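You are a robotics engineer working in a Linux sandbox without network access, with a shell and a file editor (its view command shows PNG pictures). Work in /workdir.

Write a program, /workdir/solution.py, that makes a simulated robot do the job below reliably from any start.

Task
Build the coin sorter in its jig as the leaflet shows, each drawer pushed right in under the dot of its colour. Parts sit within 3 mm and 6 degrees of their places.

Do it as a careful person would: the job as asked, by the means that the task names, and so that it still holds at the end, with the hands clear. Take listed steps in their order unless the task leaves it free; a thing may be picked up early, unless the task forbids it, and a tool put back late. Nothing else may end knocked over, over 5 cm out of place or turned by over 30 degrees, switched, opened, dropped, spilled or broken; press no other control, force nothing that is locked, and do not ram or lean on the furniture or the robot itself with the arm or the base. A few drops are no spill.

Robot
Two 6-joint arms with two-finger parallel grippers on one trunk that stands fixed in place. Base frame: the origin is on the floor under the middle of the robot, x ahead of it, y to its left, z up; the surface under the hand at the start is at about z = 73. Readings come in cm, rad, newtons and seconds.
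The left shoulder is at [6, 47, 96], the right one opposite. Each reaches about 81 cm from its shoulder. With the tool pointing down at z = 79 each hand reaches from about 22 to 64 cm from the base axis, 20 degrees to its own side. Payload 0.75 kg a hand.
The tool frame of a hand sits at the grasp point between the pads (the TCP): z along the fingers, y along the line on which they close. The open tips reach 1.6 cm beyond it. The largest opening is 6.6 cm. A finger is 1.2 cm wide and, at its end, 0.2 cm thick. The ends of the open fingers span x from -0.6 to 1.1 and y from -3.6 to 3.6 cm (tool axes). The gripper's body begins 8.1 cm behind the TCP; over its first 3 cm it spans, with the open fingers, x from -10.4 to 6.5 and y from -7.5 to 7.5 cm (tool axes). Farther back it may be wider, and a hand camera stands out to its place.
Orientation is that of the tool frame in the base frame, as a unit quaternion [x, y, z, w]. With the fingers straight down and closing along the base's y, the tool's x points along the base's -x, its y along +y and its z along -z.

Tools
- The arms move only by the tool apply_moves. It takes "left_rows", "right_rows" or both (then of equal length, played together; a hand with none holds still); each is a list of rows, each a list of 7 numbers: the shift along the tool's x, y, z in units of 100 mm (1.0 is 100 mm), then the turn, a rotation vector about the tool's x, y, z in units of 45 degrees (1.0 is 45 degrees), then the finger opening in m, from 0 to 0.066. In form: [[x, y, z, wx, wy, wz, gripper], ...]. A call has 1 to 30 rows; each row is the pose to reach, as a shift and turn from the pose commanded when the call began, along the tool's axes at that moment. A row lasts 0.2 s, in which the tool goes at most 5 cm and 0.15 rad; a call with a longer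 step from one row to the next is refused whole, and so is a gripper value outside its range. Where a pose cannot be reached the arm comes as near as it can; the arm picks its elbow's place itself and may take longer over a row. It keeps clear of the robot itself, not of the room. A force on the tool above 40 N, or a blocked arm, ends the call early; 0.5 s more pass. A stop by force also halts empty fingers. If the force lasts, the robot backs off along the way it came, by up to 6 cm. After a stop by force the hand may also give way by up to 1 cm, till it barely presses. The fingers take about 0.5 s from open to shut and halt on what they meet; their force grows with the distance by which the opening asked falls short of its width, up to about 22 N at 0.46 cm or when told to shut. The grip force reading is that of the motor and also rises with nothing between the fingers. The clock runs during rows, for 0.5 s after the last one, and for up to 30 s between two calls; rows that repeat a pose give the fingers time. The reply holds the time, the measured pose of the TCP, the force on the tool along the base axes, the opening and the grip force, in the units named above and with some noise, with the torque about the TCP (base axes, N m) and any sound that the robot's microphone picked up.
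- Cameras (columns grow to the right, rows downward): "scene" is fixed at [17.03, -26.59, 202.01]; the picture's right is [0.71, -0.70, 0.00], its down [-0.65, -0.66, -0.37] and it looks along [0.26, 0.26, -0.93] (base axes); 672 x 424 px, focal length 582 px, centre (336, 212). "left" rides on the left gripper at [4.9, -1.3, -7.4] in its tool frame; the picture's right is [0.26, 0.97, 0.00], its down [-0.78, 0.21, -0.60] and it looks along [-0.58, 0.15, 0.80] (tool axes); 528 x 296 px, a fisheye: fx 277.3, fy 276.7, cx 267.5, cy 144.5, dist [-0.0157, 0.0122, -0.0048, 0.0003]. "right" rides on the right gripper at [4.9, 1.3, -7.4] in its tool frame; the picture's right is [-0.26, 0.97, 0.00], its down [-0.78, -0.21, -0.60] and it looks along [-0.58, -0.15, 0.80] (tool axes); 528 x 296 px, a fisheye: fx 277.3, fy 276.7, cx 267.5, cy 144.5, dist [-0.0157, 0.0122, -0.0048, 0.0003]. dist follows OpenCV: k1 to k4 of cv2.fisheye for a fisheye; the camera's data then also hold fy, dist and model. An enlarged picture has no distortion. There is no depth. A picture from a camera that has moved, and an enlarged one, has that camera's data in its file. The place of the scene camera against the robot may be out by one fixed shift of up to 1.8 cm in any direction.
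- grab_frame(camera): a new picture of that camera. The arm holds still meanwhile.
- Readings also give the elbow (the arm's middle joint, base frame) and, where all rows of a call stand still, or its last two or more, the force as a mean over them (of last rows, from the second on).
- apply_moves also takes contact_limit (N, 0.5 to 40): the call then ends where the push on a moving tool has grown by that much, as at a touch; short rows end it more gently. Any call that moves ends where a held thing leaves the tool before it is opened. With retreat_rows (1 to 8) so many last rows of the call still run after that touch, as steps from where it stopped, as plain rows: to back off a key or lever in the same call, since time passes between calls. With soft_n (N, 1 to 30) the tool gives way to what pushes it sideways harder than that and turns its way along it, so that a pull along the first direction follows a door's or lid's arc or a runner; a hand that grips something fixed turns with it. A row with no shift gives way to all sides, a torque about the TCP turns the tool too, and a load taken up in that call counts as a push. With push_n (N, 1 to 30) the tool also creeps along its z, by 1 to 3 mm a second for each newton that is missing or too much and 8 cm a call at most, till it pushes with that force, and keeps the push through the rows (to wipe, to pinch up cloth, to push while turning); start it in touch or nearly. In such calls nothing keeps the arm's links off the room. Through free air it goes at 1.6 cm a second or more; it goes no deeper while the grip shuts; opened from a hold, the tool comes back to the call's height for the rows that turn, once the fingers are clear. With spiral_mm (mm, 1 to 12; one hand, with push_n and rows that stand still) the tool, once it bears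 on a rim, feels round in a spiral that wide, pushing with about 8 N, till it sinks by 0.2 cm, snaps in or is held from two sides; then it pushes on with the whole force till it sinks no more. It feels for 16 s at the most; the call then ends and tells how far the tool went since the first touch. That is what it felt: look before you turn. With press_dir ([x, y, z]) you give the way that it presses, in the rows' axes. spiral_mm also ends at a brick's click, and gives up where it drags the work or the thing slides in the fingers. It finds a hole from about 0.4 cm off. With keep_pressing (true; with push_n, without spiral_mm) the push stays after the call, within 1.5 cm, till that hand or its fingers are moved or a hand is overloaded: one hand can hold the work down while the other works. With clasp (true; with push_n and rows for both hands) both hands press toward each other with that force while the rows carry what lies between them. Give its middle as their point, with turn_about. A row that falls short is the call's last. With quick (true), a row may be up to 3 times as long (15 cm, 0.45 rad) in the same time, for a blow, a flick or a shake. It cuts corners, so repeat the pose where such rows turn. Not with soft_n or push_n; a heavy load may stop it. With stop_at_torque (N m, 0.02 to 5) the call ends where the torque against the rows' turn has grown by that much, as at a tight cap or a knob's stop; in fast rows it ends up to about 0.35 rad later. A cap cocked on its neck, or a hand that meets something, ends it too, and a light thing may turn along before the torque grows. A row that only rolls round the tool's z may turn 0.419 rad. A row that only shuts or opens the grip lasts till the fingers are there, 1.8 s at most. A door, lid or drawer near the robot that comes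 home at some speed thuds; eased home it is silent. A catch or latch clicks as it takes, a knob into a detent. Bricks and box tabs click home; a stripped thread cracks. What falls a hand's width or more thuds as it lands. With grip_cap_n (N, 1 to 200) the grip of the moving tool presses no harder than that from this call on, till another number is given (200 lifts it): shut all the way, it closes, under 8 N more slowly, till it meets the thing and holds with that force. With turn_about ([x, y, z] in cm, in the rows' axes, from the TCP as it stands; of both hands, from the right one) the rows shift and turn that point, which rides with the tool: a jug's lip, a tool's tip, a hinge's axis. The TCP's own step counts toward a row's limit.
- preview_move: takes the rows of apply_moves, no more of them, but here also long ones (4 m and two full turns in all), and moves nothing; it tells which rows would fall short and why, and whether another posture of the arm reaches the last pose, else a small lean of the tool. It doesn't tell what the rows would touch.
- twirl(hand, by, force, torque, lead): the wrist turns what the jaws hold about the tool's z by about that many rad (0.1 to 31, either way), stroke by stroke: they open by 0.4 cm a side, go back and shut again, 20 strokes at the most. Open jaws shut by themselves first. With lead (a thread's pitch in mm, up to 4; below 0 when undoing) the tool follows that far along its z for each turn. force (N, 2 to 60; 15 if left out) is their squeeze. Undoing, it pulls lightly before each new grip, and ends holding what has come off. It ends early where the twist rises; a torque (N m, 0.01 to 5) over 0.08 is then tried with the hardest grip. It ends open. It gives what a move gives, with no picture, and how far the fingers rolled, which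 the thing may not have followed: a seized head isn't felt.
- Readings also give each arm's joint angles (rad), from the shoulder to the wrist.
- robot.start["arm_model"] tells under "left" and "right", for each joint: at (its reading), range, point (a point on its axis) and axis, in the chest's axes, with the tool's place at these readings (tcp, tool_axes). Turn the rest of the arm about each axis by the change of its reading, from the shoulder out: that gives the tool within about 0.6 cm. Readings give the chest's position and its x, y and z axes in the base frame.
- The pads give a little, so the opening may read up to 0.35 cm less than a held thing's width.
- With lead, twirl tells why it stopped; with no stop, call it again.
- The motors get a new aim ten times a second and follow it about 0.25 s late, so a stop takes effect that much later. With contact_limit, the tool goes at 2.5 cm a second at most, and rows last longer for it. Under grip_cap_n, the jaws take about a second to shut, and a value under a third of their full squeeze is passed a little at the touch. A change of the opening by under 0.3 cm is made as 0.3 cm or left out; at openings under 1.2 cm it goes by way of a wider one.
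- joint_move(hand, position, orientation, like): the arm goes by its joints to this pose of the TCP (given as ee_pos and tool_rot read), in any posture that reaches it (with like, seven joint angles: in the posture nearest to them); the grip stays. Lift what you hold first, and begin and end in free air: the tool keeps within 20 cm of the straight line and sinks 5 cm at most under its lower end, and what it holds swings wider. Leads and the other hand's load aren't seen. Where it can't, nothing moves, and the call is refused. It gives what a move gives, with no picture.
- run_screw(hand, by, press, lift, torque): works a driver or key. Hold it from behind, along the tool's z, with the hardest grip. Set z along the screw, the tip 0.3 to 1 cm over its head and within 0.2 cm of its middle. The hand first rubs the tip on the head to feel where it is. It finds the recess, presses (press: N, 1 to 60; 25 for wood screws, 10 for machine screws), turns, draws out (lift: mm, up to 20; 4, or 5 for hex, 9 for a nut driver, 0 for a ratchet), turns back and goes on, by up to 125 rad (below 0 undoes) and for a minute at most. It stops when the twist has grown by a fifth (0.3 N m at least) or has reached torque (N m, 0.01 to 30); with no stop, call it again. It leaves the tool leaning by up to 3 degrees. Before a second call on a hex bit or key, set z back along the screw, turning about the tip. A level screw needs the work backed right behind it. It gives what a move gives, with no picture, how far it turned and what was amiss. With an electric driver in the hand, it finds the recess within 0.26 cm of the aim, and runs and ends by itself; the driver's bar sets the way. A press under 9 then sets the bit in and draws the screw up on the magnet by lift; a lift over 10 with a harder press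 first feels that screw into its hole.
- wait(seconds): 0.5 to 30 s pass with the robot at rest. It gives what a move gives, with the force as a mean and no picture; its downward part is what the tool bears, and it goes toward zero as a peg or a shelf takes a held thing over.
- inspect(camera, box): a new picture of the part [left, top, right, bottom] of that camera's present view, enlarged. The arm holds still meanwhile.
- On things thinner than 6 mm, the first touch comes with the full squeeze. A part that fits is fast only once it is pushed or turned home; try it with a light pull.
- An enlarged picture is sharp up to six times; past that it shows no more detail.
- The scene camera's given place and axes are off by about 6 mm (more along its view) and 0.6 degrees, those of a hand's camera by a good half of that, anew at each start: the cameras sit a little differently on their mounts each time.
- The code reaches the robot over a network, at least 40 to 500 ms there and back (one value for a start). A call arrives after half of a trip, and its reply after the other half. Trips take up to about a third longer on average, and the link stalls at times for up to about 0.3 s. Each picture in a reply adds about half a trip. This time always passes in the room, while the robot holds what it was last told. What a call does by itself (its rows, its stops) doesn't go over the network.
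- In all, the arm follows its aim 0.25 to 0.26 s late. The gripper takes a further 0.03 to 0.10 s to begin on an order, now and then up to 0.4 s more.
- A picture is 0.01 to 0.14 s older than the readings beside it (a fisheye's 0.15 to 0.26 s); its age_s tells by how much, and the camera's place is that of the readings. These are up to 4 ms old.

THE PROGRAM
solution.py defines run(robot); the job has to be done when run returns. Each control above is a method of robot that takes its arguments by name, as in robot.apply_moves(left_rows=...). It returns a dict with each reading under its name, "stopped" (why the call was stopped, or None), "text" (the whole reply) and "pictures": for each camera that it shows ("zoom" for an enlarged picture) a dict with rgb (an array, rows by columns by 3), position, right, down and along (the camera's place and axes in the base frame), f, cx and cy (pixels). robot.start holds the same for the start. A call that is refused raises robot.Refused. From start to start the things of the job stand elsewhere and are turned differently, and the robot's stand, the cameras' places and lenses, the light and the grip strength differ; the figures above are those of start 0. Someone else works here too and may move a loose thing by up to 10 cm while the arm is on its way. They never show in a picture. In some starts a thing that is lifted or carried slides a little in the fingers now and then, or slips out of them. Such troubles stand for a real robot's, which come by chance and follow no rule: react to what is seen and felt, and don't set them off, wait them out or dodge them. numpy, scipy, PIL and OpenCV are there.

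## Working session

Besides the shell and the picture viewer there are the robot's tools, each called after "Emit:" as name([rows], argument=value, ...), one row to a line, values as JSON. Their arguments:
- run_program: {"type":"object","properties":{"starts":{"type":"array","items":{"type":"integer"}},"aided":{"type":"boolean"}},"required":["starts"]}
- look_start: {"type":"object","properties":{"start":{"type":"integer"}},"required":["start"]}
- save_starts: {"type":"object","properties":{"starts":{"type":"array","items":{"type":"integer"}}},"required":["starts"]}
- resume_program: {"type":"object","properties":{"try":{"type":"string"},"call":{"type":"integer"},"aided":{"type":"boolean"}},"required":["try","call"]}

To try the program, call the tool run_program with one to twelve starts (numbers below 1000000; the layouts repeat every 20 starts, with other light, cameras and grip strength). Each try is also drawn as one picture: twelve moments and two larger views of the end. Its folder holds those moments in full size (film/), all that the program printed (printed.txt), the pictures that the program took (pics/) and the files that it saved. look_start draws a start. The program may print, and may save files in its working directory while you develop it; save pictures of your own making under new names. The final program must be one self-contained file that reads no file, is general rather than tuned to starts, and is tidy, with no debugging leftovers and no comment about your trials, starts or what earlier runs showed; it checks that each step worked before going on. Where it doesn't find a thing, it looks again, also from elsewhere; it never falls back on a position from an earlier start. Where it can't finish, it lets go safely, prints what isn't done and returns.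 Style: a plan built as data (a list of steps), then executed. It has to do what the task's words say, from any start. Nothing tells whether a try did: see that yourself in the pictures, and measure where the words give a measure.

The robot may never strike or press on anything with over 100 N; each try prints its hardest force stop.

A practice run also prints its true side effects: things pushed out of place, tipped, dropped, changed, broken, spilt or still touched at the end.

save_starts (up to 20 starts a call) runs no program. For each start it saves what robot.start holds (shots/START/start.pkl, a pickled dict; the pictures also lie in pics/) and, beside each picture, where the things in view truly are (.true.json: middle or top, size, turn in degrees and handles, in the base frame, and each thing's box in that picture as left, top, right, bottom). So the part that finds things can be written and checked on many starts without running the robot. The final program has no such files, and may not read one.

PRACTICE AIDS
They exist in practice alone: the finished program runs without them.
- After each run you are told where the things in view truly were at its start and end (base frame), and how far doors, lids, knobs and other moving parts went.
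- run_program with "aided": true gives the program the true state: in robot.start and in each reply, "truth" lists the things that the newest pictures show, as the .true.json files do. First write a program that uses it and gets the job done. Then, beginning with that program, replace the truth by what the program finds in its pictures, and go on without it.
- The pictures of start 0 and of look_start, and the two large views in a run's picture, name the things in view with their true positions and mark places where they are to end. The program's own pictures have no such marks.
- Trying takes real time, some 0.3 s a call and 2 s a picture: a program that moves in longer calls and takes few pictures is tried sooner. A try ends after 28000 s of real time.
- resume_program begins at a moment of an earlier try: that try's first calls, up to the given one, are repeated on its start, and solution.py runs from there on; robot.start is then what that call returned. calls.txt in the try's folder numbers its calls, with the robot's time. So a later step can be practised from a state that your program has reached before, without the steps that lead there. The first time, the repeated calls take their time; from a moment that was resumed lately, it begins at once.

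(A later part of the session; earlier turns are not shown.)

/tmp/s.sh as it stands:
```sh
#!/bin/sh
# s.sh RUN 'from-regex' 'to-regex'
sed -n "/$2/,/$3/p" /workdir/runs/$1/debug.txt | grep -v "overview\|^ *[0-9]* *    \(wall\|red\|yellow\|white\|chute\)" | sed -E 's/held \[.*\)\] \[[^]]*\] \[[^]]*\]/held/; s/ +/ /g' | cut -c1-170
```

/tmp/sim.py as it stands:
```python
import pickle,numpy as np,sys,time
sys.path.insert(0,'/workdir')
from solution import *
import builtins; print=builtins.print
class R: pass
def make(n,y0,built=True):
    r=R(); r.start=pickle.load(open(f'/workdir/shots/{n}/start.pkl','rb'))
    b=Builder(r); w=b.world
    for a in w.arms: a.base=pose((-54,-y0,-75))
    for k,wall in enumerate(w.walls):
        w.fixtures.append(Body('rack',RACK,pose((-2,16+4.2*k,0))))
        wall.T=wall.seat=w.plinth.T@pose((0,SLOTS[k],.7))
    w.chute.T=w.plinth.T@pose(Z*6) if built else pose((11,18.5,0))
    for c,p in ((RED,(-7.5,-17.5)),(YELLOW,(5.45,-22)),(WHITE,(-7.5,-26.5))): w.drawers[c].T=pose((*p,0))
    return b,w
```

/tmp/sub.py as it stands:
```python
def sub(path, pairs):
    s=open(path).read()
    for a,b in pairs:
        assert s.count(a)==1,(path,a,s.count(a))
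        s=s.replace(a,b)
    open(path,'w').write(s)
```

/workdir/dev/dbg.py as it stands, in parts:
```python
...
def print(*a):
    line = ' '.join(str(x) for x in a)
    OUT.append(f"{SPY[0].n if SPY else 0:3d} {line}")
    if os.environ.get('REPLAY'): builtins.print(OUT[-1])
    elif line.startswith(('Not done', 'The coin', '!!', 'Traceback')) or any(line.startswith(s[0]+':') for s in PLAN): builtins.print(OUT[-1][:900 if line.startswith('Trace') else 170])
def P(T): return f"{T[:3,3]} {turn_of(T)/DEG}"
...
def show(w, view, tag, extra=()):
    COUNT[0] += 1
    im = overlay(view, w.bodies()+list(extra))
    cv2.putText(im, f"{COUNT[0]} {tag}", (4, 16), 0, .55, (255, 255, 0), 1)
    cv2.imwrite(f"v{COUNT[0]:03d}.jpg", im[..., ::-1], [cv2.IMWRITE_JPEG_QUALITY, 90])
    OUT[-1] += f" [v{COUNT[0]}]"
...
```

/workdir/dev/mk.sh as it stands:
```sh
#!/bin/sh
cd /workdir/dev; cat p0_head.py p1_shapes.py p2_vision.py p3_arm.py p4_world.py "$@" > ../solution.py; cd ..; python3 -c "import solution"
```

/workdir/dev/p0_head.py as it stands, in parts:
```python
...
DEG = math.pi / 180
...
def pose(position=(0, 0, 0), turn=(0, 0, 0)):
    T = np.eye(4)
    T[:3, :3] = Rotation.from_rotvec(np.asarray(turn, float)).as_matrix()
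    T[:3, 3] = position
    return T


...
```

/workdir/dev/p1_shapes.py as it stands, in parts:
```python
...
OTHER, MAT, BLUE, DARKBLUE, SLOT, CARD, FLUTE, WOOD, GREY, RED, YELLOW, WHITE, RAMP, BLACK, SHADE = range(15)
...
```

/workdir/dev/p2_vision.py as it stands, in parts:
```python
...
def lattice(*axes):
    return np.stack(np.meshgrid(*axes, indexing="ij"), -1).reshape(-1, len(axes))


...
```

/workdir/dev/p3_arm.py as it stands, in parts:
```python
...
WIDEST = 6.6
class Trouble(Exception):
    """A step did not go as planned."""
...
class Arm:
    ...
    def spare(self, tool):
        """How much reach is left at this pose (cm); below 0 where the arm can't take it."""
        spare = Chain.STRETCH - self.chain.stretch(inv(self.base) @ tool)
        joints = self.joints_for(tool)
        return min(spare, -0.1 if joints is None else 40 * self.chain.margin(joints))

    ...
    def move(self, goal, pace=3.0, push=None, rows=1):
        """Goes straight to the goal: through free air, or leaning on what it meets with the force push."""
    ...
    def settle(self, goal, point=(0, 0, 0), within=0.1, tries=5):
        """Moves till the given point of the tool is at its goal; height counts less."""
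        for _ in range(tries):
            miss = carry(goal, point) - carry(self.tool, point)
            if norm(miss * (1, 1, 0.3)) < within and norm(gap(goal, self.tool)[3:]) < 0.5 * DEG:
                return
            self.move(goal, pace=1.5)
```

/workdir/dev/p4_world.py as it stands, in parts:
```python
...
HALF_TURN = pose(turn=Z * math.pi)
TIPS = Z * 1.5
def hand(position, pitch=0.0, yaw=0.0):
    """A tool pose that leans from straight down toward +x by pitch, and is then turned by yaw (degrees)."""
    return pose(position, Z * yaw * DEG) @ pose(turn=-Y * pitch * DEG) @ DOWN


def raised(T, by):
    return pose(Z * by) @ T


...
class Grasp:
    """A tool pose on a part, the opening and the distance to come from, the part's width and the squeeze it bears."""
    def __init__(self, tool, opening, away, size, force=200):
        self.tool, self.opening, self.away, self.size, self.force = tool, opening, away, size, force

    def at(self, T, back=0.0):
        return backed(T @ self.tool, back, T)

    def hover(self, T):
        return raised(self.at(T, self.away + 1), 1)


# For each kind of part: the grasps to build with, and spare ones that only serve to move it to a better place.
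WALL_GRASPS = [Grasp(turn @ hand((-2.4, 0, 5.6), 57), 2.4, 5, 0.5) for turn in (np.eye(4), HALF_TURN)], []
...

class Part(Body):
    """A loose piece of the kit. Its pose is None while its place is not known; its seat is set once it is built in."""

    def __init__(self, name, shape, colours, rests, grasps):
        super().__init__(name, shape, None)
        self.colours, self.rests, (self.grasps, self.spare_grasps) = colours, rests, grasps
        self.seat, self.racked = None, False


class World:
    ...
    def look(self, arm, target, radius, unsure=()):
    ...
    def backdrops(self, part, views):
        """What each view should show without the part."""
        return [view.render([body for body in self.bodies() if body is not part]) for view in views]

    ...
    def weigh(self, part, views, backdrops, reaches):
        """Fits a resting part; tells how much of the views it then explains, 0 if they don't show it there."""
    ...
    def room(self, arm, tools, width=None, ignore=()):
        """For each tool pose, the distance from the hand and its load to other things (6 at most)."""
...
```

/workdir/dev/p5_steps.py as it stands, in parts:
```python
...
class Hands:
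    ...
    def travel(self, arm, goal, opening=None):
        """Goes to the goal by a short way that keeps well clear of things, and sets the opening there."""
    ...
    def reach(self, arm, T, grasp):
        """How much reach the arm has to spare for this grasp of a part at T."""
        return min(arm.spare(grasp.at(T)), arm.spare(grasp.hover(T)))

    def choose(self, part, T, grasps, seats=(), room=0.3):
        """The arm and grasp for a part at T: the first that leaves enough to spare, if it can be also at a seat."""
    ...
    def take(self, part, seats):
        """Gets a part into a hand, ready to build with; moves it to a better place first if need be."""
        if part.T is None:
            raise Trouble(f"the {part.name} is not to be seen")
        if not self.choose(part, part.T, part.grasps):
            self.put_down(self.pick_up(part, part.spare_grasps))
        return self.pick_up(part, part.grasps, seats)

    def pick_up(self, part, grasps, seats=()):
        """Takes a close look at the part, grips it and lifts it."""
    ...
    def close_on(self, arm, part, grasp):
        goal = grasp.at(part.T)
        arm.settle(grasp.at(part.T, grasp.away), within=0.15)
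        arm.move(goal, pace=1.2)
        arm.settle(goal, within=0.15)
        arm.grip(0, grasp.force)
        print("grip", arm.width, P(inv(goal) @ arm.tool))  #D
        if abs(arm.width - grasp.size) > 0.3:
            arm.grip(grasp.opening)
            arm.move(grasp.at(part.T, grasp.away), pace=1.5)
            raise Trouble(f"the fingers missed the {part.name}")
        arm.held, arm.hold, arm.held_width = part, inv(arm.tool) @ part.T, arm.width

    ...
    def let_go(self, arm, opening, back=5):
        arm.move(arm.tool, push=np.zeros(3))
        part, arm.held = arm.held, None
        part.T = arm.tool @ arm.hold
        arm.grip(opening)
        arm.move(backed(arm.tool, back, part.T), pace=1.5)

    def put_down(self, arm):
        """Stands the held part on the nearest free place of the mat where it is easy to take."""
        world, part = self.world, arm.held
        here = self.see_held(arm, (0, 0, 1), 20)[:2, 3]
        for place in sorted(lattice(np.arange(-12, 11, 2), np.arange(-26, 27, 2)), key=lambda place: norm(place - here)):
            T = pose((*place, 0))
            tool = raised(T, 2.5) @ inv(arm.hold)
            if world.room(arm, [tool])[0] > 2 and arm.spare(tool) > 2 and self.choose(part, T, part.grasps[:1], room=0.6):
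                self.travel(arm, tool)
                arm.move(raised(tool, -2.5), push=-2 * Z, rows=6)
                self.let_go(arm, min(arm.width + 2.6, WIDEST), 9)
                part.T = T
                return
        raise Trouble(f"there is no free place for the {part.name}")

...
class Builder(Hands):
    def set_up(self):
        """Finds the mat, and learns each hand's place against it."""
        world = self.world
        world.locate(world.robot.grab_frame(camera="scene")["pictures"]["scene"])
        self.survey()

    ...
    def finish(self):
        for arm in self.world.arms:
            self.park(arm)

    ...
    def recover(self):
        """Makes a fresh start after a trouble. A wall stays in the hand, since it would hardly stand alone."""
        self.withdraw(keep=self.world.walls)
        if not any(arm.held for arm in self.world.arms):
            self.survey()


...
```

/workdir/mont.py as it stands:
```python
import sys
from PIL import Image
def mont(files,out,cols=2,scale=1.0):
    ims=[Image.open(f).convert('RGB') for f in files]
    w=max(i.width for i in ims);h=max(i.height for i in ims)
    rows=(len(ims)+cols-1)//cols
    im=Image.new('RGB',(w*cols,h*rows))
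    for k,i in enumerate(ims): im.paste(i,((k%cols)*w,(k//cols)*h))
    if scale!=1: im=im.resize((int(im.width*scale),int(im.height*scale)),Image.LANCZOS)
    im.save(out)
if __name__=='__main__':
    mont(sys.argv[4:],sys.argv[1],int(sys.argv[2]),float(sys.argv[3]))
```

```bash
cd /workdir; for s in 75 25 27 28; do /tmp/s.sh 023_start$s "STEP set the chute" "STEP push in the red" | grep -v "down\|wider" | cut -c1-250 | head -8; done
```

```text
201 STEP set the chute into the notches
206 take chute left 8 438 points, 77% 187 points, 81% [-0.13 0.12 0.03] [ 0.08 -0.18 -0.05] [v43]
209 grip 3.92 [0. 0.2 0.1] [-0.36 0.07 -0.02]
212 held 134 points, 64% slid [ 1.09 0.12 -0.03] [-0.2 -4.35 5.47] at [12.14 18.59 7.65] [-0.2 -4.03 5.95] [v44]
216 held 310 points, 85% slid [0.02 0.04 0.48] [0.17 0.35 0.53] at [-1.17 0.18 14.47] [ 1.14 -0.3 -0.03] [v45] [v46]
219 held 278 points, 83% slid [-0. -0.03 -0.3 ] [-0.1 -0.26 -0.31] at [-0.81 0.01 10.18] [-0.34 -0.11 0.09] [v47] [v48]
227 held 324 points, 88% slid [-0.1 0.02 0.12] [-0.03 0.9 0.66] at [-1.15 -0.02 6.06] [0.04 0.89 0.19] [v49] [v50]
227 RESULT chute 0 [-0.15 -0.02 0.06] [0.04 0.89 0.19]
155 STEP set the chute into the notches
159 take chute left 4 419 points, 80% 204 points, 88% [-0.15 -0.05 0.05] [ 0.23 -0.14 0.11] [v35]
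163 grip 3.94 [-0. 0.11 -0.05] [-0.15 -0.18 0.19]
166 held 119 points, 56% slid [ 0.04 -0.12 0.17] [-1.56 -0.31 0.12] at [11.13 18.49 7.98] [-1.5 -0.35 0.51] [v36]
171 held 289 points, 82% slid [-0.01 0.02 0.05] [ 1.37 -0.16 0.82] at [-1.04 -0.12 14.13] [ 1.84 -0.41 0.19] [v37] [v38]
174 held 251 points, 79% slid [ 0.07 0.01 -0.21] [ 0.37 0.09 -0.15] at [-1.01 0.01 10.23] [ 0.41 -0.07 0.22] [v39] [v40]
183 held 302 points, 81% slid [-0.07 -0. 0.13] [-0.47 0.61 0.12] at [-1.2 -0.03 6.08] [-0.24 1. -0.21] [v41] [v42]
183 RESULT chute 0 [-0.2 -0.03 0.08] [-0.24 1. -0.21]
154 STEP set the chute into the notches
158 take chute left 6 431 points, 75% 202 points, 87% [ 0.01 -0.09 -0.05] [ 0.22 -0.17 0.06] [v35]
163 grip 3.95 [ 0.07 -0.01 0.01] [-0.13 0.21 -0.12]
166 held 142 points, 63% slid [ 0.22 0.01 -0.17] [-0.37 -2.34 2.36] at [11.23 18.79 7.84] [ 0.18 -2.7 2.35] [v36]
171 held 280 points, 78% slid [0.02 0.04 0.41] [ 0.07 -0.43 1.41] at [-0.61 0.19 14.59] [ 0.85 -0.59 1.92] [v37] [v38]
174 held 257 points, 76% slid [ 0.11 0.05 -0.25] [0.65 0.1 0.36] at [-0.98 -0.04 9.75] [ 0.9 -0.2 0.11] [v39] [v40]
182 held 251 points, 81% slid [-0.06 0.04 0.14] [-0.02 0.4 -0.11] at [-1.19 0.03 6.03] [ 0.08 0.68 -0.49] [v41] [v42]
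182 RESULT chute 0 [-0.19 0.03 0.03] [ 0.08 0.68 -0.49]
138 STEP set the chute into the notches
142 take chute left 2 435 points, 79% 208 points, 90% [-0.07 -0.06 0.03] [ 0.15 -0.22 -0. ] [v31]
148 grip 3.9 [ 0.18 0.03 -0.04] [-0.09 -0.17 -0.36]
151 held 116 points, 58% slid [-0.54 0.2 -0.01] [-0.08 0.11 -2.02] at [10.53 18.67 7.55] [-0.07 0.25 -1.99] [v32]
156 held 264 points, 76% slid [ 0.34 -0.01 0.29] [0.25 0.66 2.96] at [-0.56 -0.05 14.14] [ 0.65 -0.01 2.99] [v33] [v34]
159 held 294 points, 80% slid [ 0.07 -0.07 -0.15] [-0.43 -0.58 -0.47] at [-0.87 0.07 10.26] [-0.23 -0.37 -0.52] [v35] [v36]
168 held 254 points, 81% slid [-0.05 0.02 -0.02] [ 0.11 0.19 -0.01] at [-1.15 -0.06 6.09] [-0.35 0.44 -0.2 ] [v37] [v38]
168 RESULT chute 0 [-0.15 -0.06 0.09] [-0.35 0.44 -0.2 ]
```

```bash
cd /workdir/dev; cat > /tmp/e.py <<'E'
import sys; sys.path.insert(0,'/tmp')
from sub import sub
s=open('p4_world.py').read()
a=s.index('# For each kind of part'); b=s.index('class Part(Body)')
s=s[:a]+'''def pinch(place, pitch, yaw, skew):
    """A grasp on one wall of a drawer, which turns by skew as the fingers shut."""
    grasp = Grasp(hand((*place, 3.3), pitch, yaw + skew), 2.0 + abs(skew) / 20, 5, 0.3, 11)
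    grasp.twist = pose((*place, 0), Z * skew * DEG) @ inv(pose((*place, 0)))
    return grasp


# For each kind of part: the grasps to build with, and spare ones that only serve to move it to a better place.
WALL_GRASPS = [Grasp(turn @ hand((-2.4, 0, 5.6), 57), 2.4, 5, 0.5) for turn in (np.eye(4), HALF_TURN)], []
CHUTE_GRASPS = [Grasp(hand((0, 5, 5.8), 60, -90) @ pose(TIPS, X * skew * DEG) @ pose(-TIPS), WIDEST, 9, 4.0, 25)
                for skew in (0, 5, -5, 7, -7, 9, -9, 12, -12, -13.5)], []
DRAWER_GRASPS = ([Grasp(hand((-2.6, 0, 2.3), pitch), WIDEST, 5, 5.1, 11) for pitch in (45, 50, 55, 40, 35, 25)],
                 [pinch(place, pitch, yaw, skew) for skew in (0, 12, -12, 24, -24, 36, -36)
                  for place, yaws, pitches in (((0, -2.4), (0, 180), (35, 20, 48, 0)),
                                               ((0, 2.4), (0, 180), (35, 20, 48, 0)),
                                               ((3.85, 0), (90, -90), (20, 0)))
                  for yaw in yaws for pitch in pitches])


'''+s[b:]
open('p4_world.py','w').write(s)
sub('p4_world.py',[('''        self.tool, self.opening, self.away, self.size, self.force = tool, opening, away, size, force
''','''        self.tool, self.opening, self.away, self.size, self.force = tool, opening, away, size, force
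        self.twist = np.eye(4)
''')])
sub('p5_steps.py',[('part, inv(arm.tool) @ part.T, arm.width','part, inv(arm.tool) @ part.T @ grasp.twist, arm.width')])
E
python3 /tmp/e.py; cat > e7.py <<'E'
def experiment(robot):
    b = Builder(robot); w = b.world
    b.set_up()
    for col, idx in ((YELLOW, 0), (YELLOW, 60), (RED, 8), (WHITE, 16), (YELLOW, 101), (RED, 3), (WHITE, 22), (YELLOW, 88), (RED, 2)):
        d = w.drawers[col]
        print("STEP", d.name, idx, P(d.T))
        try:
            arm = b.pick_up(d, [d.spare_grasps[idx]])
            b.put_down(arm)
            T = d.T
            b.travel(arm, d.grasps[0].hover(d.T), WIDEST)
            v = w.look(arm, d.T[:3, 3], 16, unsure=[d])
            print('!! after', idx, round(w.weigh(d, [v], w.backdrops(d, [v]), (14, 7, 4))), P(inv(T) @ d.T)); show(w, v, 'after')
        except Trouble as t:
            print('!!', idx, t); b.recover()
    b.finish()
E
./mk.sh p5_steps.py dbg.py e7.py
```

```text
(no output)
```

Emit:
run_program(starts=[25,28])

```text
start 25: the program ran to its end; ended at 395 s after 101 calls; force stops 0; side effects: none; picture: runs/024_start25/film.png
truly, at the start (base frame, cm): sorter wall middle [52.0, 11.0, 78.9], turned -90.0 degrees; sorter wall middle [52.0, 15.2, 78.9], turned -90.0 degrees; sorter wall middle [52.0, 19.4, 78.9], turned -90.0 degrees; sorter wall middle [52.0, 23.6, 78.9], turned -90.0 degrees; coin chute middle [65.0, 13.5, 79.8], turned -90.0 degrees; white coin drawer middle [45.8, -31.5, 76.8], turned -90.0 degrees; yellow coin drawer middle [58.8, -27.0, 76.8], turned -90.0 degrees; red coin drawer middle [45.8, -22.5, 76.8], turned -90.0 degrees; sorter plinth middle [53.0, -5.0, 76.5], turned -90.0 degrees; sorter board middle [54.0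, -5.0, 74.7], turned -90.0 degrees
truly, at the end (base frame, cm): sorter wall middle [52.0, 11.0, 78.9], turned -90.0 degrees; sorter wall middle [52.0, 15.2, 78.9], turned -90.0 degrees; sorter wall middle [52.0, 19.4, 78.9], turned -90.0 degrees; sorter wall middle [52.0, 23.6, 78.9], turned -90.0 degrees; coin chute middle [65.0, 13.5, 79.8], turned -90.0 degrees; white coin drawer middle [36.2, -15.2, 76.2], turned -152.0 degrees; yellow coin drawer middle [28.2, -45.4, 74.8], turned -60.0 degrees; red coin drawer middle [41.2, -25.1, 76.8], turned -90.0 degrees; sorter plinth middle [53.0, -5.0, 76.5], turned -90.0 degrees; sorter board middle [54.0, -5.0, 74.7], turned -90.0 degrees
 26 !! 0 there is no free place for the yellow drawer
 29 clear the hands: there is no free place for the yellow drawer
 32 !! apply_moves None | right joints allow a turn about the tool's z of: [3.665, -2.269] / heard: thud
 33 !! 60 the yellow drawer is no longer where it was
 35 clear the hands: there is no free place for the yellow drawer
 45 !! 8 there is no free place for the red drawer
 48 clear the hands: there is no free place for the red drawer
 59 !! 16 there is no free place for the white drawer
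 62 clear the hands: there is no free place for the white drawer
 66 !! 101 the yellow drawer is no longer where it was
101 !! after 3 7509 [-0.2  -0.14  0.  ] [0.03 0.24 0.12]
101 Traceback (Traceback (most recent call last):
  File "solution.py", line 1580, in run
    try: (experiment if 'experiment' in globals() else _run)(spy)
         ~~~~~~~~~~~~~~~~~~~~~~~~~~~~~~~~~~~~~~~~~~~~~~~~~~~^^^^^
  File "solution.py", line 1590, in experiment
    print("STEP", d.name, idx, P(d.T))
                               ~^^^^^
  File "solution.py", line 1548, in P
    def P(T): return f"{T[:3,3]} {turn_of(T)/DEG}"
                        ~^^^^^^
TypeError: 'NoneType' object is not subscriptable

start 28: the program ran to its end; ended at 255 s after 72 calls; force stops 0; side effects: none; picture: runs/024_start28/film.png
truly, at the start (base frame, cm): sorter wall middle [52.0, 16.0, 78.9], turned -90.0 degrees; sorter wall middle [52.0, 20.2, 78.9], turned -90.0 degrees; sorter wall middle [52.0, 24.4, 78.9], turned -90.0 degrees; sorter wall middle [52.0, 28.6, 78.9], turned -90.0 degrees; coin chute middle [65.0, 18.5, 79.8], turned -90.0 degrees; white coin drawer middle [45.9, -26.5, 76.8], turned -90.0 degrees; yellow coin drawer middle [58.9, -22.0, 76.8], turned -90.0 degrees; red coin drawer middle [45.9, -17.5, 76.8], turned -90.0 degrees; sorter plinth middle [53.0, 0.0, 76.5], turned -90.0 degrees; sorter board middle [54.0, 0.0, 74.7], turned -90.0 degrees
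truly, at the end (base frame, cm): sorter wall middle [52.0, 16.0, 78.9], turned -90.0 degrees; sorter wall middle [52.0, 20.2, 78.9], turned -90.0 degrees; sorter wall middle [52.0, 24.4, 78.9], turned -90.0 degrees; sorter wall middle [52.0, 28.6, 78.9], turned -90.0 degrees; coin chute middle [65.0, 18.5, 79.8], turned -90.0 degrees; white coin drawer middle [45.8, -26.5, 76.8], turned -91.0 degrees; yellow coin drawer middle [28.8, -47.0, 74.8], turned -45.0 degrees; red coin drawer middle [53.3, -31.0, 76.8], turned 0.0 degrees; sorter plinth middle [53.0, 0.0, 76.5], turned -90.0 degrees; sorter board middle [54.0, 0.0, 74.7], turned -90.0 degrees
 26 !! 0 there is no free place for the yellow drawer
 29 clear the hands: there is no free place for the yellow drawer
 32 !! apply_moves None | right joints allow a turn about the tool's z of: [3.491, -2.443] / heard: thud
 33 !! 60 the yellow drawer is no longer where it was
 35 clear the hands: there is no free place for the yellow drawer
 45 !! 8 there is no free place for the red drawer
 48 clear the hands: there is no free place for the red drawer
 52 !! 16 the white drawer is no longer where it was
 72 Traceback (Traceback (most recent call last):
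  File "solution.py", line 1580, in run
    try: (experiment if 'experiment' in globals() else _run)(spy)
         ~~~~~~~~~~~~~~~~~~~~~~~~~~~~~~~~~~~~~~~~~~~~~~~~~~~^^^^^
  File "solution.py", line 1590, in experiment
    print("STEP", d.name, idx, P(d.T))
                               ~^^^^^
  File "solution.py", line 1548, in P
    def P(T): return f"{T[:3,3]} {turn_of(T)/DEG}"
                        ~^^^^^^
TypeError: 'NoneType' object is not subscriptable
```

```bash
cd /workdir; grep -v "^ *[0-9]* *\(red\|yellow\|white\|chute\|wall\) " runs/024_start25/debug.txt | cut -c1-250 | sed -n 8,70p; R=runs/024_start25; python3 mont.py /tmp/m.png 2 1.0 $R/v007.jpg $R/v008.jpg $R/v009.jpg $R/v013.jpg
```

```text
 17 STEP yellow drawer 0 [  5.42 -22.02   0.01] [-0.1   0.01  0.15]
 20 take yellow drawer right 0 198 points, 92% 306 points, 97% [-0.01  0.03  0.02] [ 0.06  0.01 -0.  ] [v7]
 24 grip 0.22 [-0.24 -0.08  0.02] [ 0.11 -0.35 -0.2 ]
 26 held [(85 points, 100%, 190 points, 89%)] [-0.02  0.03 -0.  ] [-0.2  -0.09 -0.1 ] 250 points, 77% slid [ 0.03 -0.1   0.01] [-0.25 -0.29  0.13] at [  5.51 -22.29   2.66] [-0.75 -0.24 -0.06] [v8]
 26 !! 0 there is no free place for the yellow drawer
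 29 held [(154 points, 95%, 273 points, 99%)] [-0.01  0.03 -0.  ] [-0.05 -0.11 -0.03] 238 points, 73% slid [ 0.05  0.01 -0.  ] [-0.2  -0.16  0.04] at [  5.49 -22.2    8.66] [-0.69 -0.51  0.15] [v9]
 29 clear the hands: there is no free place for the yellow drawer
 30 STEP yellow drawer 60 [  5.49 -22.23   8.67] [-0.64 -0.4   0.18]
 32 !! apply_moves None | right joints allow a turn about the tool's z of: [3.665, -2.269] / heard: thud
 33 POOR LOOK 17 points, 94% 0 points, 0%
 33 POOR LOOK 16 points, 100% 0 points, 0%
 33 take yellow drawer right 0 16 points, 100% 0 points, 0% [0. 0. 0.] [0. 0. 0.] [v10]
 33 !! 60 the yellow drawer is no longer where it was
 35 POOR LOOK 67 points, 60% 0 points, 0%
 35 POOR LOOK 77 points, 71% 0 points, 0%
 35 held [(77 points, 71%, 0 points, 0%)] [0. 0. 0.] [0. 0. 0.] 13 points, 4% slid [-0.17 -0.14  0.26] [ 1.17 -3.84  0.11] at [-25.83 -40.7   29.47] [ 6.53 14.58 23.2 ]
 35   wider -40 78 points, 34% slid [ 2.53 -0.3   1.29] [  8.28 -39.72 -16.5 ]
 35   wider -32 75 points, 35% slid [ 3.05 -0.51  0.57] [  4.67 -41.88 -18.22]
 35   wider -24 61 points, 24% slid [ 2.05 -0.17  1.69] [  9.83 -28.01 -14.95]
 35   wider -16 55 points, 24% slid [ 3.02 -0.14  0.53] [ 10.62 -26.65 -14.61]
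 35   wider -8 56 points, 22% slid [ 2.19 -0.17  1.52] [ 10.33 -28.11 -15.08]
 35   wider 0 21 points, 8% slid [ 2.23  1.05 -0.34] [-3.84 -4.68  4.83]
 35   wider 8 21 points, 8% slid [ 1.55  1.55 -0.35] [-6.96 -6.06 12.53]
 35   wider 16 65 points, 32% slid [ 2.92  0.2  -0.42] [ 15.27  -1.57 -10.63]
 35   wider 24 61 points, 25% slid [0.94 0.4  1.36] [17.42  7.01 -8.4 ]
 35   wider 32 47 points, 22% slid [0.18 1.11 0.3 ] [21.08 29.85 -1.59]
 35   wider 40 43 points, 21% slid [-0.67  1.09 -0.21] [18.79 44.22 -3.79] [v11]
 35 clear the hands: there is no free place for the yellow drawer
 36 STEP red drawer 8 [ -7.53 -17.5   -0.01] [-0.27  0.16 -0.08]
 39 take red drawer right 0 398 points, 63% 189 points, 98% [-0.03  0.04 -0.08] [-0.16  0.1  -0.1 ] [v12]
 43 grip 0.24 [-0.01 -0.09  0.04] [0.24 0.11 0.34]
 45 POOR LOOK 170 points, 39% 120 points, 98%
 45 POOR LOOK 168 points, 40% 118 points, 98%
 45 held [(168 points, 40%, 118 points, 98%)] [-0.03  0.04 -0.08] [-0.16  0.1  -0.1 ] 174 points, 77% slid [ 0.08 -0.07  0.04] [ 0.62 -0.41 -0.47] at [ -7.52 -17.59   2.66] [-0.01  0.33 -0.37] [v13]
 45 !! 8 there is no free place for the red drawer
 48 held [(455 points, 57%, 227 points, 100%)] [-0.01  0.05 -0.05] [-0.12  0.12 -0.05] 252 points, 76% slid [ 0.03 -0.   -0.01] [-0.49 -0.01  0.22] at [-10.74 -17.48   7.72] [ 0.09 -0.21 -0.33] [v14]
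 48 clear the hands: there is no free place for the red drawer
 49 STEP white drawer 16 [ -7.49 -26.55   0.02] [ 0.06 -0.34 -0.16]
 52 take white drawer right 0 374 points, 67% 100 points, 98% [-0.    0.09  0.05] [ 0.02  0.01 -0.17] [v15]
 57 grip 0.52 [-0.2  -0.22 -0.08] [ 0.34 -0.08 -0.54]
 59 POOR LOOK 182 points, 48% 42 points, 91%
 59 POOR LOOK 176 points, 49% 41 points, 93%
 59 held [(176 points, 49%, 41 points, 93%)] [-0.    0.09  0.05] [ 0.02  0.01 -0.17] 176 points, 65% slid [-0.04  0.15  0.08] [-0.25 -0.22  0.61] at [ -7.79 -26.38   2.67] [-0.21 -0.19 -0.25] [v16]
 59 !! 16 there is no free place for the white drawer
 62 POOR LOOK 71 points, 17% 32 points, 100%
 62 POOR LOOK 74 points, 15% 9 points, 25%
 62 held [(74 points, 15%, 9 points, 25%)] [-0.    0.09  0.05] [ 0.02  0.01 -0.17] 160 points, 54% slid [ 0.32 -0.09  0.2 ] [1.16 1.29 0.8 ] at [-13.35 -26.41   3.17] [0.9  0.85 0.55] [v17]
 62 clear the hands: there is no free place for the white drawer
 63 STEP yellow drawer 101 [ -8.45 -13.22   6.65] [  7.01 -39.63 -17.5 ]
 66 POOR LOOK 145 points, 34% 271 points, 95%
 66 POOR LOOK 144 points, 34% 271 points, 95%
 66 take yellow drawer right 0 144 points, 34% 271 points, 95% [0. 0. 0.] [0. 0. 0.] [v18]
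 66 !! 101 the yellow drawer is no longer where it was
 68 POOR LOOK 274 points, 47% 196 points, 96%
 68 POOR LOOK 278 points, 47% 197 points, 96%
 68 held [(278 points, 47%, 197 points, 96%)] [0. 0. 0.] [0. 0. 0.] 29 points, 10% slid [ 0.03  0.18 -0.25] [ 1.56 -3.31  0.06] at [-14.7  -11.5    9.78] [ 26.37 -37.94 -67.76]
 68   wider -40 27 points, 14% slid [-0.2   2.36  0.79] [ 31.31 -14.25  -6.55]
 68   wider -32 28 points, 14% slid [ 0.17  2.86 -0.29] [ 27.39 -18.45 -10.57]
 68   wider -24 43 points, 16% slid [-0.09  2.09  0.35] [ 23.53  -3.08 -10.92]
 68   wider -16 80 points, 44% slid [-0.77  2.57 -0.7 ] [ 24.24  -7.43 -18.77]
 68   wider -8 32 points, 14% slid [-1.02  2.03  0.06] [ 22.09 -14.28  -3.77]
 68   wider 0 41 points, 16% slid [-1.12  1.84 -1.65] [  0.24 -14.28   0.27]
 68   wider 8 27 points, 11% slid [-1.02  1.35 -1.7 ] [ -3.   -13.91  -2.72]
```

View /tmp/m.png

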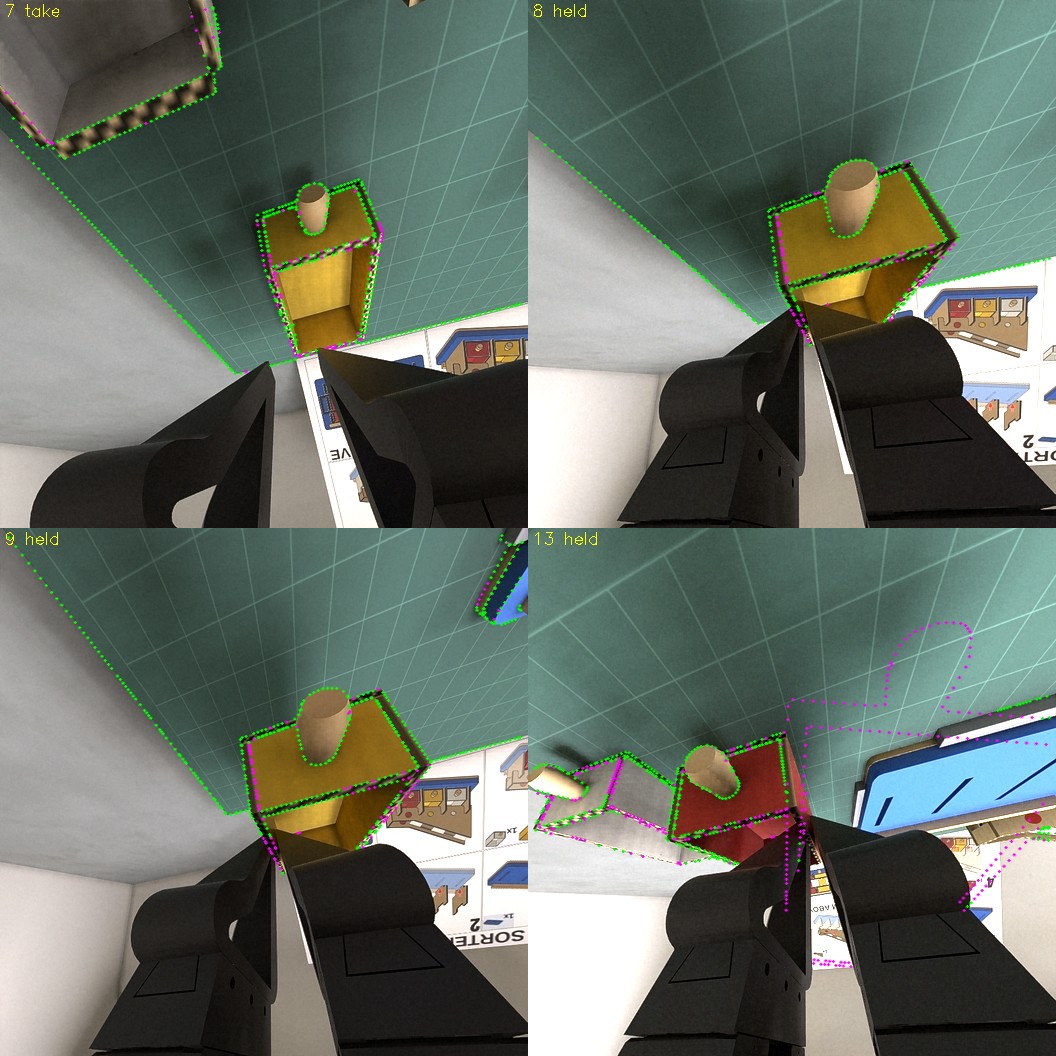

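```bash
cd /workdir; cat > /tmp/t.py <<'E'
import sys; sys.path.insert(0,'/tmp')
from sim import *
b,w=make(8,0,False)
arm=w.arms[1]; d=w.drawers[YELLOW]
arm.held=d; arm.width=0.22
arm.hold=inv(d.spare_grasps[0].tool)
for place in ((-12,-4),(-12,-14),(0,-20),(4,-22),(6,-22),(8,-22)):
    T=pose((*place,0)); tool=raised(T,2.5)@inv(arm.hold); g=d.grasps[0]
    print(place,w.room(arm,[tool]),round(arm.spare(tool),1),b.choose(d,T,d.grasps[:1],room=.6) is not None, w.room(arm,[g.at(T),g.at(T,2.5),g.hover(T)],g.opening,[d,w.arms[0]]), b.reach(arm,T,g))
E
python3 /tmp/t.py
```

```text
(-12, -4) [1.66] 12.7 True [0.67 2.44 5.91] 12.784483333063697
(-12, -14) [0.1] 20.9 True [0.67 2.44 5.91] 21.6421504415912
(0, -20) [0.13] 16.1 False [0.1  0.06 2.48] 18.56817371768303
(4, -22) [2.5] 13.7 False [0.11 1.   2.54] 16.662058885804242
(6, -22) [2.5] 11.9 False [0.16 1.6  3.6 ] 15.024385886951883
(8, -22) [2.5] 10.2 False [0.07 1.61 4.73] 13.358506152493305
```

```bash
cd /workdir/dev; cat > /tmp/e.py <<'E'
import sys; sys.path.insert(0,'/tmp')
from sub import sub
sub('p5_steps.py',[
('''        for place in sorted(lattice(np.arange(-12, 11, 2), np.arange(-26, 27, 2)), key=lambda place: norm(place - here)):
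            T = pose((*place, 0))
            tool = raised(T, 2.5) @ inv(arm.hold)
            if world.room(arm, [tool])[0] > 2 and arm.spare(tool) > 2 and self.choose(part, T, part.grasps[:1], room=0.6):
                self.travel(arm, tool)
                arm.move(raised(tool, -2.5), push=-2 * Z, rows=6)
                self.let_go(arm, min(arm.width + 2.6, WIDEST), 9)
                part.T = T
                return
''','''        for place in sorted(lattice(np.arange(-12.5, 12, 1.5), np.arange(-27, 28, 1.5)), key=lambda place: norm(place - here)):
            T, opening = pose((*place, 0)), min(arm.width + 2.6, WIDEST)
            tools = [raised(T, up) @ inv(arm.hold) for up in (0, 1.3, 3)]
            if (min(map(arm.spare, tools)) > 0.5 and world.room(arm, tools[1:], opening).min() > 1.2
                    and self.choose(part, T, part.grasps[:3], room=0.6)):
                self.travel(arm, tools[2])
                arm.settle(tools[1], arm.hold[:3, 3], within=0.15)
                arm.move(tools[0], push=-2 * Z, rows=4)
                self.let_go(arm, opening, 9)
                part.T = T
                return
'''),
('''        if part.T is None:
            raise Trouble(f"the {part.name} is not to be seen")
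''','''        if any(arm.held for arm in self.world.arms):
            raise Trouble("a hand still holds another part")
        if part.T is None:
            raise Trouble(f"the {part.name} is not to be seen")
'''),
])
E
python3 /tmp/e.py; ./mk.sh p5_steps.py dbg.py e7.py;  cat > /tmp/t.py <<'E'
import sys; sys.path.insert(0,'/tmp')
from sim import *
class Done(Exception): pass
for n,y0 in ((8,0),(15,-10)):
  for col,idx in ((RED,0),(RED,8),(RED,16),(RED,-1),(YELLOW,0),(YELLOW,16),(YELLOW,17),(YELLOW,-1),(WHITE,-1),('chute',-1),('wall',-1)):
    b,w=make(n,y0,col not in ('chute','wall'))
    arm=w.arms[col not in ('chute','wall')]; d=w.chute if col=='chute' else w.walls[0] if col=='wall' else w.drawers[col]
    arm.held=d; g=d.spare_grasps[idx] if idx>=0 else d.grasps[4 if col=='chute' else 0]; arm.width=g.size; arm.hold=inv(g.tool)@g.twist
    here=d.T.copy() if idx>=0 else pose((-12,0,3))
    b.see_held=lambda *a:here
    def tr(arm,goal): raise Done(goal@arm.hold)
    b.travel=tr; t=time.time()
    try: b.put_down(arm)
    except Done as e: print(y0,d.name,idx,e.args[0][:2,3],round(time.time()-t,1))
    except Trouble as e: print(y0,d.name,idx,e,round(time.time()-t,1))
E
python3 /tmp/t.py
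```

```text
0 red drawer 0 [ -8. -18.] 0.2
0 red drawer 8 [ -8. -18.] 0.2
0 red drawer 16 [ -8. -18.] 0.2
0 red drawer -1 [-12.5   0. ] 0.3
0 yellow drawer 0 [ 11.5 -22.5] 14.0
0 yellow drawer 16 there is no free place for the yellow drawer 15.3
0 yellow drawer 17 there is no free place for the yellow drawer 10.5
0 yellow drawer -1 [-12.5   0. ] 0.3
0 white drawer -1 [-12.5   0. ] 0.4
0 chute -1 [-12.5   0. ] 0.2
0 wall -1 [-12.5   0. ] 0.1
-10 red drawer 0 [ -8. -18.] 0.2
-10 red drawer 8 [ -8. -18.] 0.2
-10 red drawer 16 [ -8. -18.] 0.2
-10 red drawer -1 [-12.5   0. ] 0.2
-10 yellow drawer 0 [ 11.5 -22.5] 14.1
-10 yellow drawer 16 there is no free place for the yellow drawer 25.3
-10 yellow drawer 17 there is no free place for the yellow drawer 18.2
-10 yellow drawer -1 [-12.5   0. ] 0.3
-10 white drawer -1 [-12.5   0. ] 0.3
-10 chute -1 [-12.5   0. ] 0.3
-10 wall -1 [-12.5   1.5] 0.2
```

Emit:
run_program(starts=[25,28])

```text
start 25: the program ran to its end; ended at 464 s after 181 calls; force stops 0; side effects: none; picture: runs/025_start25/film.png
truly, at the start (base frame, cm): sorter wall middle [52.0, 11.0, 78.9], turned -90.0 degrees; sorter wall middle [52.0, 15.2, 78.9], turned -90.0 degrees; sorter wall middle [52.0, 19.4, 78.9], turned -90.0 degrees; sorter wall middle [52.0, 23.6, 78.9], turned -90.0 degrees; coin chute middle [65.0, 13.5, 79.8], turned -90.0 degrees; white coin drawer middle [45.8, -31.5, 76.8], turned -90.0 degrees; yellow coin drawer middle [58.8, -27.0, 76.8], turned -90.0 degrees; red coin drawer middle [45.8, -22.5, 76.8], turned -90.0 degrees; sorter plinth middle [53.0, -5.0, 76.5], turned -90.0 degrees; sorter board middle [54.0, -5.0, 74.7], turned -90.0 degrees
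truly, at the end (base frame, cm): sorter wall middle [52.0, 11.0, 78.9], turned -90.0 degrees; sorter wall middle [52.0, 15.2, 78.9], turned -90.0 degrees; sorter wall middle [52.0, 19.4, 78.9], turned -90.0 degrees; sorter wall middle [52.0, 23.6, 78.9], turned -90.0 degrees; coin chute middle [65.0, 13.5, 79.8], turned -90.0 degrees; white coin drawer middle [45.5, -31.8, 76.8], turned -91.0 degrees; yellow coin drawer middle [64.9, -27.5, 76.8], turned -89.0 degrees; red coin drawer middle [45.4, -23.0, 76.8], turned -89.0 degrees
 35 !! after 0 8423 [ 0.03 -0.16  0.01] [-0.1  -0.1   0.13]
 52 !! after 60 9052 [0.07 0.05 0.02] [-0.03 -0.06 -0.  ]
 72 !! after 8 7986 [-0.04 -0.1   0.  ] [-0.03  0.15  0.01]
 93 !! after 16 8106 [0.13 0.19 0.04] [-0.05 -0.05 -0.59]
111 !! after 101 8892 [0.14 0.18 0.02] [-0.1  -0.08 -0.  ]
130 !! after 3 7958 [ 0.14 -0.03  0.  ] [-0.03  0.12  0.21]
130 !! 22 the white drawer lies where no hand can take it
162 !! after 88 9519 [ 0.02 -0.03  0.02] [-0.13 -0.06  0.5 ]
180 !! after 2 8319 [ 0.03  0.05 -0.  ] [-0.02  0.26  0.74]

start 28: the program ran to its end; ended at 423 s after 189 calls; force stops 0; side effects: none; picture: runs/025_start28/film.png
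truly, at the start (base frame, cm): sorter wall middle [52.0, 16.0, 78.9], turned -90.0 degrees; sorter wall middle [52.0, 20.2, 78.9], turned -90.0 degrees; sorter wall middle [52.0, 24.4, 78.9], turned -90.0 degrees; sorter wall middle [52.0, 28.6, 78.9], turned -90.0 degrees; coin chute middle [65.0, 18.5, 79.8], turned -90.0 degrees; white coin drawer middle [45.9, -26.5, 76.8], turned -90.0 degrees; yellow coin drawer middle [58.9, -22.0, 76.8], turned -90.0 degrees; red coin drawer middle [45.9, -17.5, 76.8], turned -90.0 degrees; sorter plinth middle [53.0, 0.0, 76.5], turned -90.0 degrees; sorter board middle [54.0, 0.0, 74.7], turned -90.0 degrees
truly, at the end (base frame, cm): sorter wall middle [52.0, 16.0, 78.9], turned -90.0 degrees; sorter wall middle [52.0, 20.2, 78.9], turned -90.0 degrees; sorter wall middle [52.0, 24.4, 78.9], turned -90.0 degrees; sorter wall middle [52.0, 28.6, 78.9], turned -90.0 degrees; coin chute middle [65.0, 18.5, 79.8], turned -90.0 degrees; white coin drawer middle [45.2, -26.9, 76.8], turned -90.0 degrees; yellow coin drawer middle [63.4, -22.6, 76.8], turned -90.0 degrees; red coin drawer middle [45.5, -17.9, 76.8], turned -90.0 degrees
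 38 !! after 0 7759 [ 0.05 -0.08  0.02] [-0.04  0.02  0.87]
 57 !! after 60 8051 [0.11 0.02 0.03] [-0.1  -0.05 -0.13]
 74 !! after 8 6886 [0.39 0.34 0.  ] [-0.02  0.21 -0.22]
 93 !! after 16 7496 [-0.1   0.03  0.03] [-0.02 -0.07 -0.24]
116 !! after 101 7739 [ 0.17 -0.08  0.02] [-0.07  0.01  0.31]
136 !! after 3 7003 [ 0.08 -0.02 -0.  ] [-0.08  0.16  0.38]
136 !! 22 the white drawer lies where no hand can take it
171 !! after 88 7740 [ 0.   -0.12  0.02] [-0.08  0.03  0.11]
188 !! after 2 7043 [ 0.11  0.06 -0.01] [-0.01  0.22  0.2 ]
```

```bash
cd /workdir/dev; ./mk.sh p5_steps.py dbg.py; mkdir -p bak026; cp p*.py bak026/; df -h /workdir | tail -1
```

```text
/dev/vda        252G  4.8G   77G   6% /
```

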